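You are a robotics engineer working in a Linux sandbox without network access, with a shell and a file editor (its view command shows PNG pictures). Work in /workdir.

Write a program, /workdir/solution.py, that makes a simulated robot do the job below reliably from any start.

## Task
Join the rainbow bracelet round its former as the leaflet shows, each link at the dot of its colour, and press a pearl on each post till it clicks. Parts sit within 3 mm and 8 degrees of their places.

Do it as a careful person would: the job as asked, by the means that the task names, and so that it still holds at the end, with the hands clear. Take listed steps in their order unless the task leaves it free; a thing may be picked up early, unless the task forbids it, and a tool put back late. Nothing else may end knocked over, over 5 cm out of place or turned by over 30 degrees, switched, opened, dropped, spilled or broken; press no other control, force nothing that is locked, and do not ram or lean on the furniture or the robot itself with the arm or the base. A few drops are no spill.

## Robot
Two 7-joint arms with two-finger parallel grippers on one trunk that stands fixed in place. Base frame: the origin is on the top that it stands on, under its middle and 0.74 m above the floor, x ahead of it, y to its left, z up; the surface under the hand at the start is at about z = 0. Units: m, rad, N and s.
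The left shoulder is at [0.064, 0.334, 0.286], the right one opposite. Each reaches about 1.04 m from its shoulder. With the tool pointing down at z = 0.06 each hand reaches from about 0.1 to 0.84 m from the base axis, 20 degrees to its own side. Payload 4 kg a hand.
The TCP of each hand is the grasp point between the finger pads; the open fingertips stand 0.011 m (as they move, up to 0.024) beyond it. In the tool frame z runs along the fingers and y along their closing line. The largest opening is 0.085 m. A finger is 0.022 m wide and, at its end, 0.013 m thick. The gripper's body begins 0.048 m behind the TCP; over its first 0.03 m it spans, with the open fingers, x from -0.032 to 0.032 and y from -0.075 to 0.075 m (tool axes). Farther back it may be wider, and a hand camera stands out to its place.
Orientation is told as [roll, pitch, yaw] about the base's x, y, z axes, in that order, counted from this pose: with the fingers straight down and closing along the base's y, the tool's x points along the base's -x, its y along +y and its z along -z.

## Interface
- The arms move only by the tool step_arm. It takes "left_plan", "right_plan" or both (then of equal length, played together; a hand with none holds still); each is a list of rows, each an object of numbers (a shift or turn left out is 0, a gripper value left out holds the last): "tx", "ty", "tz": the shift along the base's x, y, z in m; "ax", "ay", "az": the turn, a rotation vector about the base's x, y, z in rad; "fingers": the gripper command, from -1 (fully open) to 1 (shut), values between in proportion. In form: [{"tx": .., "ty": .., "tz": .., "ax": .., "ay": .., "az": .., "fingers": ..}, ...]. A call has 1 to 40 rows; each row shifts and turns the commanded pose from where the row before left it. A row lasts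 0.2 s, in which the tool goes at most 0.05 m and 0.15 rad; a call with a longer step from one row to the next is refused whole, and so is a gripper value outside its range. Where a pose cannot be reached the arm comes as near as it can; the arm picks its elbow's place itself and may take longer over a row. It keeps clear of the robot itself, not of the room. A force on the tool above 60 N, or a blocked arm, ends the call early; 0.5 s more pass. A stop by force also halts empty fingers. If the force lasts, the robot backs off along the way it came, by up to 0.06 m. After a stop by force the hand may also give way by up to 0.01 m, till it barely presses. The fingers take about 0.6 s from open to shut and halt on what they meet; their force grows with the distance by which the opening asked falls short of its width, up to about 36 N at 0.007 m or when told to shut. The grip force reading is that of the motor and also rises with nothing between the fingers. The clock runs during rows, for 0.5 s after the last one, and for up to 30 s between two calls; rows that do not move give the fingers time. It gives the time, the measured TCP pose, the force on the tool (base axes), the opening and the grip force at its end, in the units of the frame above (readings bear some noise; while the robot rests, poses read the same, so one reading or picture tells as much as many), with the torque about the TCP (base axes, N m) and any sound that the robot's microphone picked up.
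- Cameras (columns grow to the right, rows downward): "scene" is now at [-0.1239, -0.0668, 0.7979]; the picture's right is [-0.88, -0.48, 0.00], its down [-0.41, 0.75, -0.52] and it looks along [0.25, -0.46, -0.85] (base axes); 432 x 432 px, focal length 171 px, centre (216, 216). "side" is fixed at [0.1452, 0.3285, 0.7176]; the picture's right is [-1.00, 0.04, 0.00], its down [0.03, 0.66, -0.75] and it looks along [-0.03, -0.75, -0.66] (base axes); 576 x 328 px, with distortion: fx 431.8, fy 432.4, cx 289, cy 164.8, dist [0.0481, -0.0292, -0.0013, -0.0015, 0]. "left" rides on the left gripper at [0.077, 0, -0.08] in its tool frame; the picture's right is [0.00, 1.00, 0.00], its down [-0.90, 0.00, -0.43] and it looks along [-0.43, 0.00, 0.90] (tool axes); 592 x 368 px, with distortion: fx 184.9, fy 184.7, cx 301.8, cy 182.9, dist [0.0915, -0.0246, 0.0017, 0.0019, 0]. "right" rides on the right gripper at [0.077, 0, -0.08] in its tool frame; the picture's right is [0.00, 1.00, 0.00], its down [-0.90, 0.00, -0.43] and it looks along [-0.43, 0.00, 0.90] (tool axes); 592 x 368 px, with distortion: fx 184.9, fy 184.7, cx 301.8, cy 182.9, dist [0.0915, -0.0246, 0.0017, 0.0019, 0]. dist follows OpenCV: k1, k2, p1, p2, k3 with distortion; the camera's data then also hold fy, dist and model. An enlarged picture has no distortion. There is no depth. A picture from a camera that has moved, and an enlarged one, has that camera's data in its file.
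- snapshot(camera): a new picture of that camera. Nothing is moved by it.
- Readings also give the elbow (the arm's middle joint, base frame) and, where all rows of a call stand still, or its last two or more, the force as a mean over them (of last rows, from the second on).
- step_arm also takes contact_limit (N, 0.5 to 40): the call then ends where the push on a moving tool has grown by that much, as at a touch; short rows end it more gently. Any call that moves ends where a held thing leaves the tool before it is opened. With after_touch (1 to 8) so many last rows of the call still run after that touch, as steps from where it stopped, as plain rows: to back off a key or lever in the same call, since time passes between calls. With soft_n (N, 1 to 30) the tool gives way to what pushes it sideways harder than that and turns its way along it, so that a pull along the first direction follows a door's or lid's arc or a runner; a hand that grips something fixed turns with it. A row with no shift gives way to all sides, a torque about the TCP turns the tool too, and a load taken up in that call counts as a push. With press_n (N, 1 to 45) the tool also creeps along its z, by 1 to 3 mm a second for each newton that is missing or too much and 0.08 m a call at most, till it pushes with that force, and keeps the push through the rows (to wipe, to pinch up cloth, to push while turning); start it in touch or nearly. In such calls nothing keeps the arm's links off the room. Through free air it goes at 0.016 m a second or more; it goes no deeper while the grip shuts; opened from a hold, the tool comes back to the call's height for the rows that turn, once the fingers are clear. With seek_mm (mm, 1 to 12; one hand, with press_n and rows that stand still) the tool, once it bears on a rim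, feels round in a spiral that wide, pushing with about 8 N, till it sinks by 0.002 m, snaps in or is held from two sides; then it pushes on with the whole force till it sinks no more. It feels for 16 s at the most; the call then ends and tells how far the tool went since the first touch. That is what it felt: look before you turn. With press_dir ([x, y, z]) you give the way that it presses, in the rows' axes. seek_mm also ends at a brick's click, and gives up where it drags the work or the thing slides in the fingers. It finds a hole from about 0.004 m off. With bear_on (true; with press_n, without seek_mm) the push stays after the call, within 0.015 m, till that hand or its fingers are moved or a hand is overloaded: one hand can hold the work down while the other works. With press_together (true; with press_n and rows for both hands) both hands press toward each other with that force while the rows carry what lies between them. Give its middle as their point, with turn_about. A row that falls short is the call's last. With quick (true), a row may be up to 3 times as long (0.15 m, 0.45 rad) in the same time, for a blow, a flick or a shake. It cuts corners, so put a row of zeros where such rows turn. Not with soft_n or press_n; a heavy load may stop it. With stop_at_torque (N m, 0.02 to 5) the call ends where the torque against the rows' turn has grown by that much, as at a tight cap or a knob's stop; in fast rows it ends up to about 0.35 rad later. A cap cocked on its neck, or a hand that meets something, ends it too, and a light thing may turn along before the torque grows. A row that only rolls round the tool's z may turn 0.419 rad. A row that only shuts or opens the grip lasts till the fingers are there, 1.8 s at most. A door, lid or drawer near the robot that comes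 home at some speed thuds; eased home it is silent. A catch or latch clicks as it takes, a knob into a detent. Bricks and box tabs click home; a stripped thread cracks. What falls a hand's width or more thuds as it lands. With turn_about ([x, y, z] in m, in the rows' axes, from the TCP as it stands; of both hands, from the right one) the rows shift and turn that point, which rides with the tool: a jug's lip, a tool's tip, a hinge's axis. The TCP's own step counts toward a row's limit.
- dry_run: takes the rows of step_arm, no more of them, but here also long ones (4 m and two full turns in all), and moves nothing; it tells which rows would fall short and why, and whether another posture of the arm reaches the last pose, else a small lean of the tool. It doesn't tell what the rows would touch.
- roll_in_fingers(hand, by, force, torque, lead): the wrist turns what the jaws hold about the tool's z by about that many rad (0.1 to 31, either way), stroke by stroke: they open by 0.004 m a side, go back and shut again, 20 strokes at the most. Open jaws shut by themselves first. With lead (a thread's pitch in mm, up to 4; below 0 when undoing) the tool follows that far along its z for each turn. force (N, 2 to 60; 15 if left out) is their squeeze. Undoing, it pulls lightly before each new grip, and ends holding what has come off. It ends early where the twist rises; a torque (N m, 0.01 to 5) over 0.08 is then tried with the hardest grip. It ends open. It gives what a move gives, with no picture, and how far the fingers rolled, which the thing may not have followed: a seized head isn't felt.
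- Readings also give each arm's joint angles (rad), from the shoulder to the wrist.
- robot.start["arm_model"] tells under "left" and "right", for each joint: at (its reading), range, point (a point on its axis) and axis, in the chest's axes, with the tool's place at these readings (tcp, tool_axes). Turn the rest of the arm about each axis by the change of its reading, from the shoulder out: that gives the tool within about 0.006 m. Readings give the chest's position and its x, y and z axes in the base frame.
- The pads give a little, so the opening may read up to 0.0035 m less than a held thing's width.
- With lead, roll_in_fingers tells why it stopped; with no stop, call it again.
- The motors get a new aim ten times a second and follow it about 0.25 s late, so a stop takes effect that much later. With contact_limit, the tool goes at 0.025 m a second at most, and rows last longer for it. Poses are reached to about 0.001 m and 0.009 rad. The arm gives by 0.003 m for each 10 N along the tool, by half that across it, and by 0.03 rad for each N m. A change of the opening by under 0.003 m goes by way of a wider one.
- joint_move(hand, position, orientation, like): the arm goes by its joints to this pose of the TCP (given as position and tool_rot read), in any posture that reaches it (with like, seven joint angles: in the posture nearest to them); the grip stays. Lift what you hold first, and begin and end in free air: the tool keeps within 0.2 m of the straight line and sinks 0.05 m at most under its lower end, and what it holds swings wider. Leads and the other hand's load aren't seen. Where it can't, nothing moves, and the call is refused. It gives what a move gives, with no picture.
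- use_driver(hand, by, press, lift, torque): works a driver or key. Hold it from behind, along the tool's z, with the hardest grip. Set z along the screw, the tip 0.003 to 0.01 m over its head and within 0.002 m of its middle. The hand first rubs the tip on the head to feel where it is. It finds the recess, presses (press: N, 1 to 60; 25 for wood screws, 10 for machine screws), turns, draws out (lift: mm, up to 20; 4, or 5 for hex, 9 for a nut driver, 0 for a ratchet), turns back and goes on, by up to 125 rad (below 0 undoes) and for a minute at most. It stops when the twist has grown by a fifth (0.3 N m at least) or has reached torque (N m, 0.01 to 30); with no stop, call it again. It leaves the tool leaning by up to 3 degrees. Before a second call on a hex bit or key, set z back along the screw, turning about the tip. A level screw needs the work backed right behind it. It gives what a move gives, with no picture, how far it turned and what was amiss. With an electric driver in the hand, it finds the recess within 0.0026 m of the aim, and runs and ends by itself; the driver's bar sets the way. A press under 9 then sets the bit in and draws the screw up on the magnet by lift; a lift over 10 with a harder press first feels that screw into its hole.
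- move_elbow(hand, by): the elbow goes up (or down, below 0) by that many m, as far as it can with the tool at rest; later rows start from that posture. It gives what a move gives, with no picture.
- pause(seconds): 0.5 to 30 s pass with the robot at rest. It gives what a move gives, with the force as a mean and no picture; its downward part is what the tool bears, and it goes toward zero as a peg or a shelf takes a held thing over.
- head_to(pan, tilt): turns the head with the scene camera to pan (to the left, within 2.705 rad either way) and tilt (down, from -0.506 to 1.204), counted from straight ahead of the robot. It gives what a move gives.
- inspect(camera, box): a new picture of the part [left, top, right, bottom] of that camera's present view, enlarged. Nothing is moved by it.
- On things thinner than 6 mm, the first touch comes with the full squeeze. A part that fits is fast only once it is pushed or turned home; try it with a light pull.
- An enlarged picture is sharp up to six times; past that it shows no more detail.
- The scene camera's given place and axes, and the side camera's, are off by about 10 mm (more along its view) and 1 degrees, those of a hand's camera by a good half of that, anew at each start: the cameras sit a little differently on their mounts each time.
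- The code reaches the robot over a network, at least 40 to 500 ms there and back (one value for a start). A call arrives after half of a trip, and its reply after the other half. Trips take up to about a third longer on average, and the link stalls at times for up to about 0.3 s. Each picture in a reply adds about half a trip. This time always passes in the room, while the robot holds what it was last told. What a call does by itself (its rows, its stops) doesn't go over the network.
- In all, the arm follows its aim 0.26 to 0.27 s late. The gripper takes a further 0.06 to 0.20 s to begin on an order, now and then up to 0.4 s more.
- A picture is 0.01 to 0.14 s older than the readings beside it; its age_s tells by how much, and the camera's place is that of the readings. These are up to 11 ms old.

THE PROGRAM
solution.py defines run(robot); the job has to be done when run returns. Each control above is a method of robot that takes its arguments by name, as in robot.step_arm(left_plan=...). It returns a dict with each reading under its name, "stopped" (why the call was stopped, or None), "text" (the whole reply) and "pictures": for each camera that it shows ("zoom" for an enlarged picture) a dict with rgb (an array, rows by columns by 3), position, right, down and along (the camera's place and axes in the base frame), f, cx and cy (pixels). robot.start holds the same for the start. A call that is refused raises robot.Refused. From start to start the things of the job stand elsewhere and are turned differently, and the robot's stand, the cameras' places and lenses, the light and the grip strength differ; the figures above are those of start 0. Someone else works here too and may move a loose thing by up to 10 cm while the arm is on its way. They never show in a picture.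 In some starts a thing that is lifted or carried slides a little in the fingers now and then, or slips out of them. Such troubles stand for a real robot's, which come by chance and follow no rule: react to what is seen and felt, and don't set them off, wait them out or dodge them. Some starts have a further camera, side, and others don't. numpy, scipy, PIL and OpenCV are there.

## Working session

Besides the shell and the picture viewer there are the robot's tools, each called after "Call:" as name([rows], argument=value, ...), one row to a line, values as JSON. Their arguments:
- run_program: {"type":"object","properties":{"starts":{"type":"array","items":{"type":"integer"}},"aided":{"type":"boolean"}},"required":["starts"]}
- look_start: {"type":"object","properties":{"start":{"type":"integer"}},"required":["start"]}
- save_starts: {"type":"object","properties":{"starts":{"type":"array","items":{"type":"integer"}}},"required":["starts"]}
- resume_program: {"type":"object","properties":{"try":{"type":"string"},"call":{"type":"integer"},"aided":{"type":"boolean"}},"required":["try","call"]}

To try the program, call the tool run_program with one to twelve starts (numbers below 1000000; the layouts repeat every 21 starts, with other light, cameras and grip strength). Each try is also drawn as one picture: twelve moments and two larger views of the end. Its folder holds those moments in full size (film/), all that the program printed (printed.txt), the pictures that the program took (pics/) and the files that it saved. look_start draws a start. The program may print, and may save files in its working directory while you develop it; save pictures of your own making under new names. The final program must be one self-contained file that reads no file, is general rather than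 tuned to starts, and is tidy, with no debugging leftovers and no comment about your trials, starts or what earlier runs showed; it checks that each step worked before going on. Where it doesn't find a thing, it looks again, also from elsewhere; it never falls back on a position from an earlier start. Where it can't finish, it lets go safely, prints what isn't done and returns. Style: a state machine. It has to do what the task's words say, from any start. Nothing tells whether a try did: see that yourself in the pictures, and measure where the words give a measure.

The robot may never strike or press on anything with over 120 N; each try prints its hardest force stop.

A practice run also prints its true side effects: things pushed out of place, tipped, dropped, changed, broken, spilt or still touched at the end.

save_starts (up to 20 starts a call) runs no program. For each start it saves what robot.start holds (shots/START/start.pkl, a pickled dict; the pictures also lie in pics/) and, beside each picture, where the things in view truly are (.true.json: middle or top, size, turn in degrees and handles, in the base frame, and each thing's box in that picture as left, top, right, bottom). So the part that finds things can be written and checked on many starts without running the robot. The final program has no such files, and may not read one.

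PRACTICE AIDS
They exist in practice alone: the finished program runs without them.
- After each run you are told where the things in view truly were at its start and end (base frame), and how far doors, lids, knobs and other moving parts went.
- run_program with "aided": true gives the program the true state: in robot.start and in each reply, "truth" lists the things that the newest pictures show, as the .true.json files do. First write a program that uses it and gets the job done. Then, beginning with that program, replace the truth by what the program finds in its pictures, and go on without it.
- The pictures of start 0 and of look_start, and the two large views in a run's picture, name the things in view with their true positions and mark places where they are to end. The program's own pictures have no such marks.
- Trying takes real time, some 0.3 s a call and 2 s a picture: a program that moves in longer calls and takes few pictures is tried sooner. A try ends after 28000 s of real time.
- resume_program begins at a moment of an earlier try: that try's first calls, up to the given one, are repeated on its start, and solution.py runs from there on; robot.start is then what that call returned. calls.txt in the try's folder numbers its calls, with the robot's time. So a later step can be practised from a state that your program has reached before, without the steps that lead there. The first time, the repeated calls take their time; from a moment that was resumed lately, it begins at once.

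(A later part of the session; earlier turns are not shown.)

```bash
cd /workdir; cat runs/029_start26/press.txt | grep -vE "^r " | cut -c1-150; grep -E "==|snap" runs/029_start23/press.txt | cut -c1-150
```

```text
== pearl 5 left dir 5 lean sign -1.0
0 cmd [0. 0. 0.] at [-0.2 -0.8  1.3] F [-0.9  0.1 -0.4] pearl [0.121, -0.278, 0.041] 0 [(0, 0.023), (0, 0.027)]   v 50
p cmd [ 0.1 -0.  -1.2] at [ 0.2 -0.2 -0.7] F [-1.1  0.7 -1.1] pearl [0.121, -0.278, 0.041] 0 [(0, 0.023), (0, 0.027)]   v 51
p cmd [ 0.2 -0.  -2.4] at [ 0.2 -0.1 -1.5] F [-0.3  0.3  0. ] pearl [0.121, -0.278, 0.041] 0 [(0, 0.023), (0, 0.027)]   v 52
p cmd [ 0.3 -0.  -3.6] at [ 0.2 -0.2 -2.2] F [-0.4  0.8  0.4] pearl [0.12, -0.278, 0.041] 1 [(0, 0.023), (0, 0.027)]   v 53
p cmd [ 0.4 -0.  -4.8] at [ 0.3  0.4 -2.4] F [-1.1 -0.   2.6] pearl [0.121, -0.278, 0.04] 2 [(0, 0.023), (0, 0.027)]   v 54
p cmd [ 0.5 -0.  -6. ] at [-0.   0.9 -2.4] F [-1.5  0.9  4.8] pearl [0.121, -0.279, 0.04] 4 [(0, 0.023), (0, 0.027)]   v 55
p cmd [ 0.6 -0.  -7.2] at [-0.3  0.4 -2.8] F [-1.7  0.4  6.9] pearl [0.121, -0.279, 0.04] 5 [(0, 0.023), (0, 0.027)]   v 56
p cmd [ 0.7 -0.  -8.4] at [-0.2  1.2 -3.1] F [-2.7  0.5  7.1] pearl [0.121, -0.279, 0.04] 7 [(0, 0.023), (0, 0.027)]   v 57
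p cmd [ 0.8 -0.  -9.6] at [-0.2  1.1 -3.6] F [-1.2 -0.5  6.5] pearl [0.121, -0.279, 0.04] 7 [(0, 0.023), (0, 0.027)]   v 58
p cmd [  0.9  -0.  -10.8] at [ 0.7  1.5 -4.3] F [-2.8 -0.   8.1] pearl [0.121, -0.279, 0.039] 0 [(0, 0.023), (1, 0.027)] heard: snap  v 59
p cmd [  1.  -0. -12.] at [ 0.7  2.  -4.2] F [-3.3 -1.8 11.2] pearl [0.12, -0.279, 0.039] 1 [(0, 0.023), (1, 0.027)]   v 60
p cmd [  1.2  -0.  -13.1] at [ 0.7  1.9 -4.1] F [-4.  -1.3 13.1] pearl [0.12, -0.279, 0.039] 1 [(1, 0.023), (1, 0.027)]   v 61
p cmd [  1.3  -0.  -14.3] at [ 0.6  2.  -4.3] F [-4.2 -1.2 14. ] pearl [0.121, -0.279, 0.039] 1 [(0, 0.023), (1, 0.027)]   v 62
e cmd [ 0.4 -0.  -4.8] at [-0.6  0.6 20.1] F [ 0.   0.4 -0.4] pearl [0.121, -0.278, 0.039] 0 [(0, 0.023), (0, 0.027)]   v 67
== pearl 4 left dir 22 lean sign -1.0
0 cmd [0. 0. 0.] at [-1.   0.4  1.1] F [-0.5  0.4  1. ] pearl [0.146, -0.303, 0.041] 0 [(0, 0.027), (0, 0.023)]   v 72
p cmd [ 0.4  0.  -1.1] at [-0.9 -0.3 -0.4] F [0.9 1.1 1. ] pearl [0.146, -0.303, 0.041] 0 [(0, 0.027), (0, 0.023)]   v 73
p cmd [ 0.9  0.  -2.2] at [ 0.4  0.2 -0.8] F [0.4 0.7 1.5] pearl [0.146, -0.303, 0.041] 0 [(0, 0.027), (0, 0.023)]   v 74
p cmd [ 1.3  0.  -3.3] at [ 0.1  0.4 -1.9] F [0.4 1.1 1.2] pearl [0.146, -0.303, 0.041] 0 [(0, 0.027), (0, 0.023)]   v 75
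p cmd [ 1.8  0.  -4.5] at [ 0.5 -0.  -2.1] F [0.4 0.5 3.3] pearl [0.146, -0.303, 0.04] 1 [(0, 0.027), (0, 0.023)]   v 76
p cmd [ 2.2 -0.  -5.6] at [ 0.4  0.1 -2.3] F [-0.1  0.1  5.6] pearl [0.146, -0.303, 0.04] 2 [(0, 0.027), (0, 0.023)]   v 77
p cmd [ 2.7 -0.  -6.7] at [ 0.2  0.7 -2.4] F [-1.3  0.3  6.6] pearl [0.146, -0.303, 0.04] 3 [(0, 0.027), (0, 0.023)]   v 78
p cmd [ 3.1 -0.  -7.8] at [ 0.7  1.1 -3.1] F [-2.   0.4  8. ] pearl [0.146, -0.304, 0.04] 5 [(1, 0.027), (0, 0.023)]   v 79
p cmd [ 3.6 -0.  -8.9] at [ 0.6  0.7 -2.8] F [-1.4  0.9  7.5] pearl [0.146, -0.304, 0.04] 5 [(0, 0.027), (0, 0.023)]   v 80
p cmd [  4.   0. -10.] at [ 1.6  1.3 -3. ] F [-0.8  0.7  8.8] pearl [0.145, -0.304, 0.04] 6 [(2, 0.027), (0, 0.023)]   v 81
p cmd [  4.5   0.  -11.1] at [ 1.4  1.3 -3.4] F [-2.2 -0.4  9.3] pearl [0.145, -0.304, 0.04] 6 [(2, 0.027), (0, 0.023)]   v 82
p cmd [  4.9   0.  -12.2] at [ 1.2  1.5 -3.6] F [-1.2  0.1 11.1] pearl [0.146, -0.304, 0.039] 1 [(1, 0.027), (0, 0.023)] heard: snap  v 83
p cmd [  5.4   0.  -13.4] at [ 1.2  1.  -3.5] F [-2.5  1.7 12. ] pearl [0.146, -0.303, 0.039] 0 [(1, 0.027), (0, 0.023)]   v 84
e cmd [ 1.8  0.  -4.5] at [-1.1  0.3 20.8] F [0.1 0.  0.2] pearl [0.146, -0.303, 0.039] 0 [(0, 0.027), (0, 0.023)]   v 89
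== pearl 6 left dir 40 lean sign -1.0
0 cmd [0. 0. 0.] at [0.4 0.4 0.7] F [-1.1 -0.9 -0.6] pearl [0.13, -0.243, 0.041] 0 [(0, 0.027), (0, 0.023)]   v 94
p cmd [ 0.8 -0.  -0.9] at [ 0.3  0.8 -0.3] F [-0.4 -0.1 -1.3] pearl [0.13, -0.243, 0.041] 0 [(0, 0.027), (0, 0.023)]   v 95
p cmd [ 1.5 -0.  -1.8] at [ 1.6  0.3 -0.2] F [-1.1 -0.1 -0.3] pearl [0.13, -0.243, 0.041] 0 [(0, 0.027), (0, 0.023)]   v 96
p cmd [ 2.3  0.  -2.8] at [ 2.4  0.8 -1.1] F [-1.1  0.4  0.3] pearl [0.13, -0.243, 0.041] 1 [(0, 0.027), (0, 0.023)]   v 97
p cmd [ 3.1 -0.  -3.7] at [ 2.3  0.7 -1.2] F [-0.7 -0.6  1.7] pearl [0.13, -0.243, 0.04] 1 [(0, 0.027), (0, 0.023)]   v 98
p cmd [ 3.9 -0.  -4.6] at [ 2.9  0.8 -1.2] F [-1.6 -0.3  2.7] pearl [0.129, -0.243, 0.04] 0 [(0, 0.027), (0, 0.023)]   v 99
p cmd [ 4.6  0.  -5.5] at [ 3.1  0.9 -1.4] F [-2.9 -1.8  4. ] pearl [0.129, -0.243, 0.04] 1 [(0, 0.027), (0, 0.023)]   v 100
p cmd [ 5.4 -0.  -6.4] at [ 3.3  1.1 -1.5] F [-3.  -1.1  5.3] pearl [0.13, -0.244, 0.04] 2 [(0, 0.027), (0, 0.023)]   v 101
p cmd [ 6.2 -0.  -7.4] at [ 3.8  1.4 -1.7] F [-4.5 -0.9  7.1] pearl [0.13, -0.244, 0.04] 3 [(0, 0.027), (0, 0.023)]   v 102
p cmd [ 6.9 -0.  -8.3] at [ 2.8  1.3 -2.5] F [-4.2 -2.   8.5] pearl [0.13, -0.244, 0.039] 2 [(0, 0.027), (0, 0.023)] heard: snap  v 103
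p cmd [ 7.7  0.  -9.2] at [ 2.9  1.7 -2.6] F [-6.2 -2.8 10.1] pearl [0.13, -0.244, 0.039] 1 [(0, 0.027), (0, 0.023)]   v 104
p cmd [  8.5   0.  -10.1] at [ 3.   1.7 -2.6] F [-8.1 -3.  13.1] pearl [0.13, -0.244, 0.039] 2 [(0, 0.027), (0, 0.023)]   v 105
p cmd [  9.3  -0.  -11. ] at [ 3.   1.8 -2.8] F [-11.2  -4.9  14.5] pearl [0.13, -0.244, 0.039] 2 [(0, 0.027), (0, 0.023)]   v 106
e cmd [ 3.1 -0.  -3.7] at [-1.6  0.1 20.8] F [-1.  -1.4  0.5] pearl [0.13, -0.243, 0.039] 0 [(0, 0.027), (0, 0.023)]   v 111
== pearl 3 left dir 5 lean sign -1.0
0 cmd [0. 0. 0.] at [-0.7  0.5  0.5] F [-0.4  0.2 -1.2] pearl [0.181, -0.294, 0.041] 0 [(0, 0.023), (0, 0.027)]   v 116
p cmd [ 0.1  0.  -1.2] at [-0.  -0.1 -0.5] F [-1.3  0.7  0.2] pearl [0.181, -0.294, 0.041] 0 [(0, 0.023), (0, 0.027)]   v 117
p cmd [ 0.2  0.  -2.4] at [ 0.4 -0.2 -1.2] F [-1.  -0.1 -0.5] pearl [0.181, -0.294, 0.041] 0 [(0, 0.023), (0, 0.027)]   v 118
p cmd [ 0.3 -0.  -3.6] at [-0.   0.4 -2.2] F [-0.1 -0.7  0.8] pearl [0.18, -0.294, 0.04] 1 [(0, 0.023), (0, 0.027)]   v 119
p cmd [ 0.4  0.  -4.8] at [-0.1  0.4 -2.6] F [-0.4 -0.5  1.9] pearl [0.181, -0.294, 0.04] 2 [(0, 0.023), (0, 0.027)]   v 120
p cmd [ 0.5  0.  -6. ] at [ 0.2  0.6 -2.7] F [-0.7  0.1  3.5] pearl [0.18, -0.294, 0.04] 1 [(0, 0.023), (0, 0.027)]   v 121
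p cmd [ 0.6  0.  -7.2] at [-0.1  0.5 -2.8] F [-2.1  0.4  5.2] pearl [0.18, -0.294, 0.04] 2 [(0, 0.023), (0, 0.027)]   v 122
p cmd [ 0.7  0.  -8.4] at [-0.2  0.5 -3.2] F [-1.6 -0.5  5.2] pearl [0.181, -0.294, 0.04] 4 [(0, 0.023), (0, 0.027)]   v 123
p cmd [ 0.8  0.  -9.6] at [-0.5  0.8 -3.6] F [-1.7 -0.1  6.2] pearl [0.181, -0.294, 0.04] 6 [(0, 0.023), (0, 0.027)]   v 124
p cmd [  0.9   0.  -10.8] at [-0.3  0.9 -4.2] F [-2.9 -0.7  7.3] pearl [0.18, -0.294, 0.039] 1 [(0, 0.023), (0, 0.027)] heard: snap  v 125
p cmd [  1.   0. -12.] at [-0.3  1.5 -4.1] F [-2.  -2.4  9.5] pearl [0.181, -0.295, 0.039] 1 [(0, 0.023), (1, 0.027)]   v 126
p cmd [  1.2  -0.  -13.1] at [-0.5  1.7 -4.2] F [-2.3 -1.8 11.2] pearl [0.181, -0.295, 0.039] 1 [(0, 0.023), (1, 0.027)]   v 127
p cmd [  1.3  -0.  -14.3] at [-0.9  1.4 -4.1] F [-2.7 -2.7 13.1] pearl [0.181, -0.295, 0.039] 2 [(0, 0.023), (1, 0.027)]   v 128
e cmd [ 0.4 -0.  -4.8] at [-2.   0.9 19.6] F [-0.5  0.7 -2. ] pearl [0.181, -0.294, 0.039] 0 [(0, 0.023), (0, 0.027)]   v 133
== pearl 1 left dir 22 lean sign -1.0
0 cmd [0. 0. 0.] at [-0.4 -0.8  0.9] F [ 0.7  0.3 -0.3] pearl [0.165, -0.234, 0.041] 0 [(0, 0.023), (0, 0.027)]   v 138
p cmd [ 0.4  0.  -1.1] at [-0.3 -0.9 -0. ] F [ 0.1 -0.4 -0.7] pearl [0.165, -0.234, 0.041] 0 [(0, 0.023), (0, 0.027)]   v 139
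p cmd [ 0.9  0.  -2.2] at [ 0.7 -0.  -0.8] F [ 0.9 -0.1  0. ] pearl [0.165, -0.234, 0.041] 0 [(0, 0.023), (0, 0.027)]   v 140
p cmd [ 1.3  0.  -3.3] at [ 1.1 -0.6 -1.8] F [0.4 0.3 1.3] pearl [0.164, -0.233, 0.04] 1 [(0, 0.023), (0, 0.027)]   v 141
p cmd [ 1.8  0.  -4.5] at [ 0.8 -0.6 -2.1] F [-0.3  0.2  3.4] pearl [0.164, -0.234, 0.04] 2 [(0, 0.023), (0, 0.027)]   v 142
p cmd [ 2.2  0.  -5.6] at [ 1.5 -0.4 -2.1] F [-0.4  0.2  4.7] pearl [0.164, -0.234, 0.04] 1 [(0, 0.023), (1, 0.027)]   v 143
p cmd [ 2.7  0.  -6.7] at [ 1.1  0.3 -2.1] F [-0.5  0.4  4.3] pearl [0.164, -0.234, 0.04] 1 [(0, 0.023), (1, 0.027)]   v 144
p cmd [ 3.1  0.  -7.8] at [ 1.6  0.7 -2.4] F [-1.1  0.4  6.4] pearl [0.164, -0.235, 0.04] 4 [(0, 0.023), (2, 0.027)]   v 145
p cmd [ 3.6  0.  -8.9] at [ 1.7  1.1 -3.2] F [-1.5 -0.3  8.5] pearl [0.163, -0.235, 0.04] 6 [(0, 0.023), (3, 0.027)]   v 146
p cmd [  4.  -0. -10.] at [ 2.1  1.3 -3.4] F [-1.3 -0.7  8.7] pearl [0.163, -0.235, 0.039] 2 [(1, 0.023), (2, 0.027)] heard: snap  v 147
p cmd [  4.5  -0.  -11.1] at [ 2.   1.4 -3.7] F [-1.4 -1.7 11.2] pearl [0.163, -0.235, 0.039] 2 [(1, 0.023), (2, 0.027)]   v 148
p cmd [  4.9  -0.  -12.2] at [ 2.3  1.2 -3.5] F [-1.5 -0.4 11. ] pearl [0.163, -0.235, 0.039] 2 [(1, 0.023), (2, 0.027)]   v 149
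p cmd [  5.4   0.  -13.4] at [ 2.   1.4 -3.8] F [-2.7 -0.6 12.4] pearl [0.163, -0.235, 0.039] 2 [(1, 0.023), (2, 0.027)]   v 150
e cmd [ 1.8 -0.  -4.5] at [-1.3  0.8 20.7] F [0.5 0.3 0.5] pearl [0.165, -0.234, 0.039] 0 [(0, 0.023), (0, 0.027)]   v 155
== pearl 2 left dir 40 lean sign -1.0
0 cmd [0. 0. 0.] at [-0.4 -0.2  0.1] F [ 0.   0.  -0.6] pearl [0.19, -0.259, 0.041] 0 [(0, 0.023), (0, 0.027)]   v 160
p cmd [ 0.8 -0.  -0.9] at [ 1.  -0.2 -0.8] F [-0.8 -0.   1.5] pearl [0.19, -0.259, 0.041] 0 [(0, 0.023), (0, 0.027)]   v 161
p cmd [ 1.5 -0.  -1.8] at [ 1.3 -0.2 -0.8] F [-0.6  1.  -0.1] pearl [0.19, -0.259, 0.041] 0 [(0, 0.023), (0, 0.027)]   v 162
p cmd [ 2.3 -0.  -2.8] at [ 2.4 -0.1 -1.1] F [-1.3  0.8  1.9] pearl [0.189, -0.26, 0.041] 1 [(0, 0.023), (1, 0.027)]   v 163
p cmd [ 3.1 -0.  -3.7] at [ 3.3 -0.2 -1.5] F [-2.2  2.   2.7] pearl [0.189, -0.26, 0.041] 2 [(0, 0.023), (2, 0.027)]   v 164
p cmd [ 3.9 -0.  -4.6] at [ 3.4  0.3 -1.4] F [-3.6  1.2  4.4] pearl [0.189, -0.26, 0.041] 2 [(0, 0.023), (3, 0.027)]   v 165
p cmd [ 4.6 -0.  -5.5] at [ 3.6  0.7 -1.4] F [-3.4  0.4  4.9] pearl [0.188, -0.26, 0.041] 3 [(1, 0.023), (4, 0.027)]   v 166
p cmd [ 5.4 -0.  -6.4] at [ 4.   0.7 -1.4] F [-2.8  1.3  7.4] pearl [0.188, -0.261, 0.04] 3 [(1, 0.023), (4, 0.027)]   v 167
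p cmd [ 6.2 -0.  -7.4] at [ 4.1  0.8 -1.6] F [-3.7  0.5  8.9] pearl [0.188, -0.261, 0.04] 3 [(1, 0.023), (4, 0.027)]   v 168
p cmd [ 6.9 -0.  -8.3] at [ 4.1  0.8 -2.2] F [-5.   1.4  8.5] pearl [0.188, -0.261, 0.04] 4 [(1, 0.023), (4, 0.027)] heard: snap  v 169
p cmd [ 7.7 -0.  -9.2] at [ 4.1  0.8 -2.4] F [-6.3  2.7  9. ] pearl [0.188, -0.261, 0.039] 4 [(1, 0.023), (4, 0.027)]   v 170
p cmd [  8.5  -0.  -10.1] at [ 4.3  1.3 -2.5] F [-6.6  0.4 11.6] pearl [0.188, -0.261, 0.04] 5 [(1, 0.023), (5, 0.027)]   v 171
p cmd [  9.3  -0.  -11. ] at [ 4.3  1.4 -2.6] F [-6.4  1.2 11.7] pearl [0.188, -0.261, 0.039] 5 [(1, 0.023), (5, 0.027)]   v 172
e cmd [ 3.1 -0.  -3.7] at [-1.1  0.  19.4] F [-1.   0.1  0.4] pearl [0.19, -0.259, 0.039] 0 [(0, 0.023), (0, 0.027)]   v 177
== pearl 6 right dir 5 lean sign -1.0
p cmd [ 0.5  0.  -6. ] at [-0.5 -0.2 -2.9] F [-1.3 -0.   8.7] pearl [0.13, -0.243, 0.039] 3 [(0, 0.027), (0, 0.023)] heard: snap  v 120
== pearl 3 right dir 22 lean sign -1.0
p cmd [ 2.2 -0.  -5.6] at [ 0.8 -0.4 -2.1] F [-2.   1.6  6.5] pearl [0.181, -0.293, 0.039] 1 [(0, 0.023), (1, 0.027)] heard: snap  v 138
== pearl 1 right dir 40 lean sign -1.0
p cmd [ 4.6 -0.  -5.5] at [ 2.3 -0.5 -2.5] F [-3.7 -2.   9.8] pearl [0.164, -0.235, 0.039] 2 [(1, 0.023), (2, 0.027)] heard: snap  v 157
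== pearl 2 right dir 5 lean sign -1.0
p cmd [ 0.6  0.  -7.2] at [-0.9 -0.3 -3.3] F [-0.4 -0.3 10. ] pearl [0.19, -0.26, 0.039] 3 [(1, 0.023), (0, 0.027)] heard: snap  v 176
```

```bash
cd /workdir && sed -n '166,176p;200,212p;334,362p;416,424p' runs/028_start24/log.txt | cut -c1-220
```

```text
 619.3 c271 APPROACH l pearl 4
 638.5 c277   again (271.7 -197.5 5.2 | -0.1 -0.0 120.0) was (271.7 -197.1 5.4 | -0.1 0.0 120.0) v58 [0.97]
 638.5 c277 PICK l pearl 4
 642.5 c278   feel 4.0 reached True off [-0.1  0.2 -0.4] [ 0.  -0.1 -0.1] F [0.5 0.2 0.4] open 24.5
 644.4 c279   gripped 13.0
 644.4 c280     < step_arm stopped: stopped in row 8 (left hand): the held thing left the tool; the commanded pose is now the measured one
 647.2 c280   !! Hindered the part has slipped from its grip
 647.2 c280 RECOVER l pearl 4
 650.0 c282 INSPECT_CLOSELY l pearl 4
 667.4 c290   ring re 0.0/-0.0 or 0.7/0.3 ye 0.5/0.0 gr 0.4/-0.1 bl 0.4/-0.1 pu 0.4/0.1 pe 0.3/-0.1 [59, 60] 0.74 0.84 0.81 0.69 0.71 0.77 0.99 1.4s
 667.4 c290 CHOOSE l pearl 4
 803.9 c356   plan left seat w13 tilt 0 lean 20 drop 4 cost 1.45 2.9s
 803.9 c356 APPROACH l pearl 4
 820.9 c361   again (265.5 -186.0 5.2 | -0.1 -0.0 120.0) was (265.3 -185.9 5.3 | -0.1 -0.0 120.0) v86 [0.98]
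 820.9 c361 PICK l pearl 4
 825.0 c362   feel 4.0 reached True off [ 0.4 -0.1  0.4] [-0.1 -0.1  0.2] F [0.5 0.6 0.3] open 25.4
 826.6 c363   gripped 12.6
 829.1 c364 CARRY l pearl 4
 831.6 c366     < joint_move stopped: stopped (left hand): the held thing left the tool; the commanded pose is now the measured one heard: thud
 833.3 c366   !! Hindered the part has slipped from its grip
 833.3 c366 RECOVER l pearl 4
 836.1 c368 INSPECT_CLOSELY l pearl 4
 853.5 c376   ring re 0.2/-0.2 or 0.9/-0.1 ye 0.5/-0.0 gr 0.6/0.0 bl 0.5/-0.2 pu 1.1/0.1 pe 0.5/-0.3 [87, 88] 0.77 0.86 0.81 0.71 0.71 0.74 0.98 1.5s
 853.5 c376 CHOOSE l pearl 4
1421.1 c614 APPROACH l pearl 1
1432.4 c619   again (294.5 -159.0 0.2 | -1.5 1.4 54.8) was (294.4 -159.4 0.4 | -1.5 1.4 54.8) v136 [0.95]
1432.4 c619 PICK l pearl 1
1436.8 c620   feel 4.0 reached True off [-0.2 -0.3  0.3] [0.1 0.1 0. ] F [0.3 0.4 0.4] open 24.8
1438.6 c621   gripped 12.9
1441.1 c622 CARRY l pearl 1
1449.0 c624 ALIGN l pearl 1
1450.4 c626   in fingers moved [-3.   0.5  3.8] [-1.8  6.5 -0.1] open 12.9 v137 [0.67 0.75 0.73 0.72 0.77 0.76 0.76 0.75]
1450.4 c627   ring re 0.4/-0.1 ye 0.2/-0.0 bl 0.6/-0.0 [138] 0.81 0.83 0.57 0.4s
1450.4 c627 SET_DOWN l pearl 1
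1455.9 c628   feel 4.0 reached True off [ 0.4 -0.3  0.4] [ 0.  -0.2 -0.1] F [ 0.5 -0.4  0.3] open 12.9
1455.9 c628 RELEASE l pearl 1
1459.7 c630 INSPECT l pearl 1
1461.0 c632   ring re 0.3/-0.0 or 0.6/-0.0 ye 0.3/0.2 gr 0.4/-0.1 bl 0.4/-0.1 pu 0.5/0.1 pe 1.4/-0.4 pe 0.9/0.4 pe? 0.3/0.2 pe 0.4/-0.1 pe 0.2/-0.3 [139] 0.76 0.80 0.81 0.57 0.60 0.57 0.47 0.98 0.00 0.99 0.94 0.9s
1461.0 c632 CHOOSE l pearl 1
1461.0 c632 PRESS_ON l pearl 1
1470.4 c636   feel 4.0 reached True off [ 0.4 -0.1 -0.2] [ 0.1 -0.  -0.1] F [ 0.4 -0.7 -0.4] open 0.0
1473.3 c637   feel 18.0 reached True off [0.2 0.1 2.9] [-0.1  0.2 -0. ] F [0.6 0.5 5.3] open 0.0
1475.7 c638 INSPECT_CLOSELY l pearl 1
1492.8 c646   ring re 0.3/-0.2 or 0.6/-0.4 ye 0.6/-0.1 gr 0.3/-0.2 bl 0.2/-0.3 pu 0.5/-0.0 pe 1.9/-0.1 pe 0.6/-0.1 pe 0.2/-0.3 pe 0.4/-0.1 pe 0.3/-0.4 [140, 141] 0.78 0.84 0.83 0.52 0.68 0.67 0.51 0.97 0.96 0.95 0.96 2.4
1492.8 c646 CHOOSE l pearl 1
1492.8 c646 PRESS_ON l pearl 1
1502.3 c649   feel 4.0 reached True off [-0.5 -0.3 -0.7] [ 0.1  0.2 -0. ] F [-0.8 -0.3  0.6] open 0.0
1505.0 c650   feel 18.0 reached True off [0.7 0.1 2.3] [-0.2 -0.2 -0. ] F [-0.2  0.1  4.3] open 0.0
1507.4 c651 INSPECT_CLOSELY l pearl 1
1522.0 c659   ring re 0.2/-0.1 or 0.2/0.1 ye 0.4/0.4 gr 0.2/-0.2 bl 0.4/-0.1 pu 0.2/-0.2 pe 1.8/-0.4 pe 0.4/0.1 pe 0.1/-0.2 pe 0.3/-0.1 pe 0.3/-0.3 [142, 143] 0.80 0.86 0.82 0.54 0.70 0.73 0.54 0.98 0.96 0.97 0.98 2.4s
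1522.0 c659 CHOOSE l pearl 1
1522.0 c659 PRESS_ON l pearl 1
1533.5 c662   feel 4.0 reached True off [-0.5 -0.2 -0.1] [-0.3 -0.1  0.2] F [-0.3  0.3  1.2] open 0.2
1774.1 c771 APPROACH l pearl 2
1793.0 c776   again (209.6 -187.0 6.4 | 51.8 -81.2 92.2) was (209.2 -186.8 6.7 | 51.9 -81.2 92.1) v162 [0.92]
1793.0 c776 PICK l pearl 2
1798.0 c777   feel 4.0 reached False off [ 0.4 -0.3  3.2] [ 0.1 -0.   0. ] F [0.7 0.  0.5] open 25.3
1798.0 c777   !! Hindered the fingers did not close on the pearl part as planned
1798.0 c777 RECOVER l pearl 2
1802.6 c779 INSPECT_CLOSELY l pearl 2
1820.9 c787   ring re 0.4/0.1 or 0.5/0.0 ye 0.5/0.6 gr 0.3/0.0 bl 0.3/0.0 pu 0.4/0.2 pe 2.3/-0.3 pe 0.6/0.3 pe 0.3/0.1 pe 0.5/0.0 pe 0.3/-0.0 [163, 164] 0.82 0.85 0.80 0.58 0.68 0.69 0.58 0.96 0.95 0.95 0.95 1.9s
1820.9 c787 CHOOSE l pearl 2
```

```bash
cd /workdir && wc -l dev/src/*.py && cat solution.py
```

```text
   295 dev/src/10_base.py
   240 dev/src/20_vision.py
   110 dev/src/22_finding.py
    69 dev/src/25_arm.py
   200 dev/src/30_hand.py
   164 dev/src/40_scene.py
   285 dev/src/50_planner.py
   186 dev/src/55_lookout.py
   347 dev/src/60_job.py
  1896 total
import sys; sys.path.insert(0,"/workdir/dev")
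from ex4 import run
```

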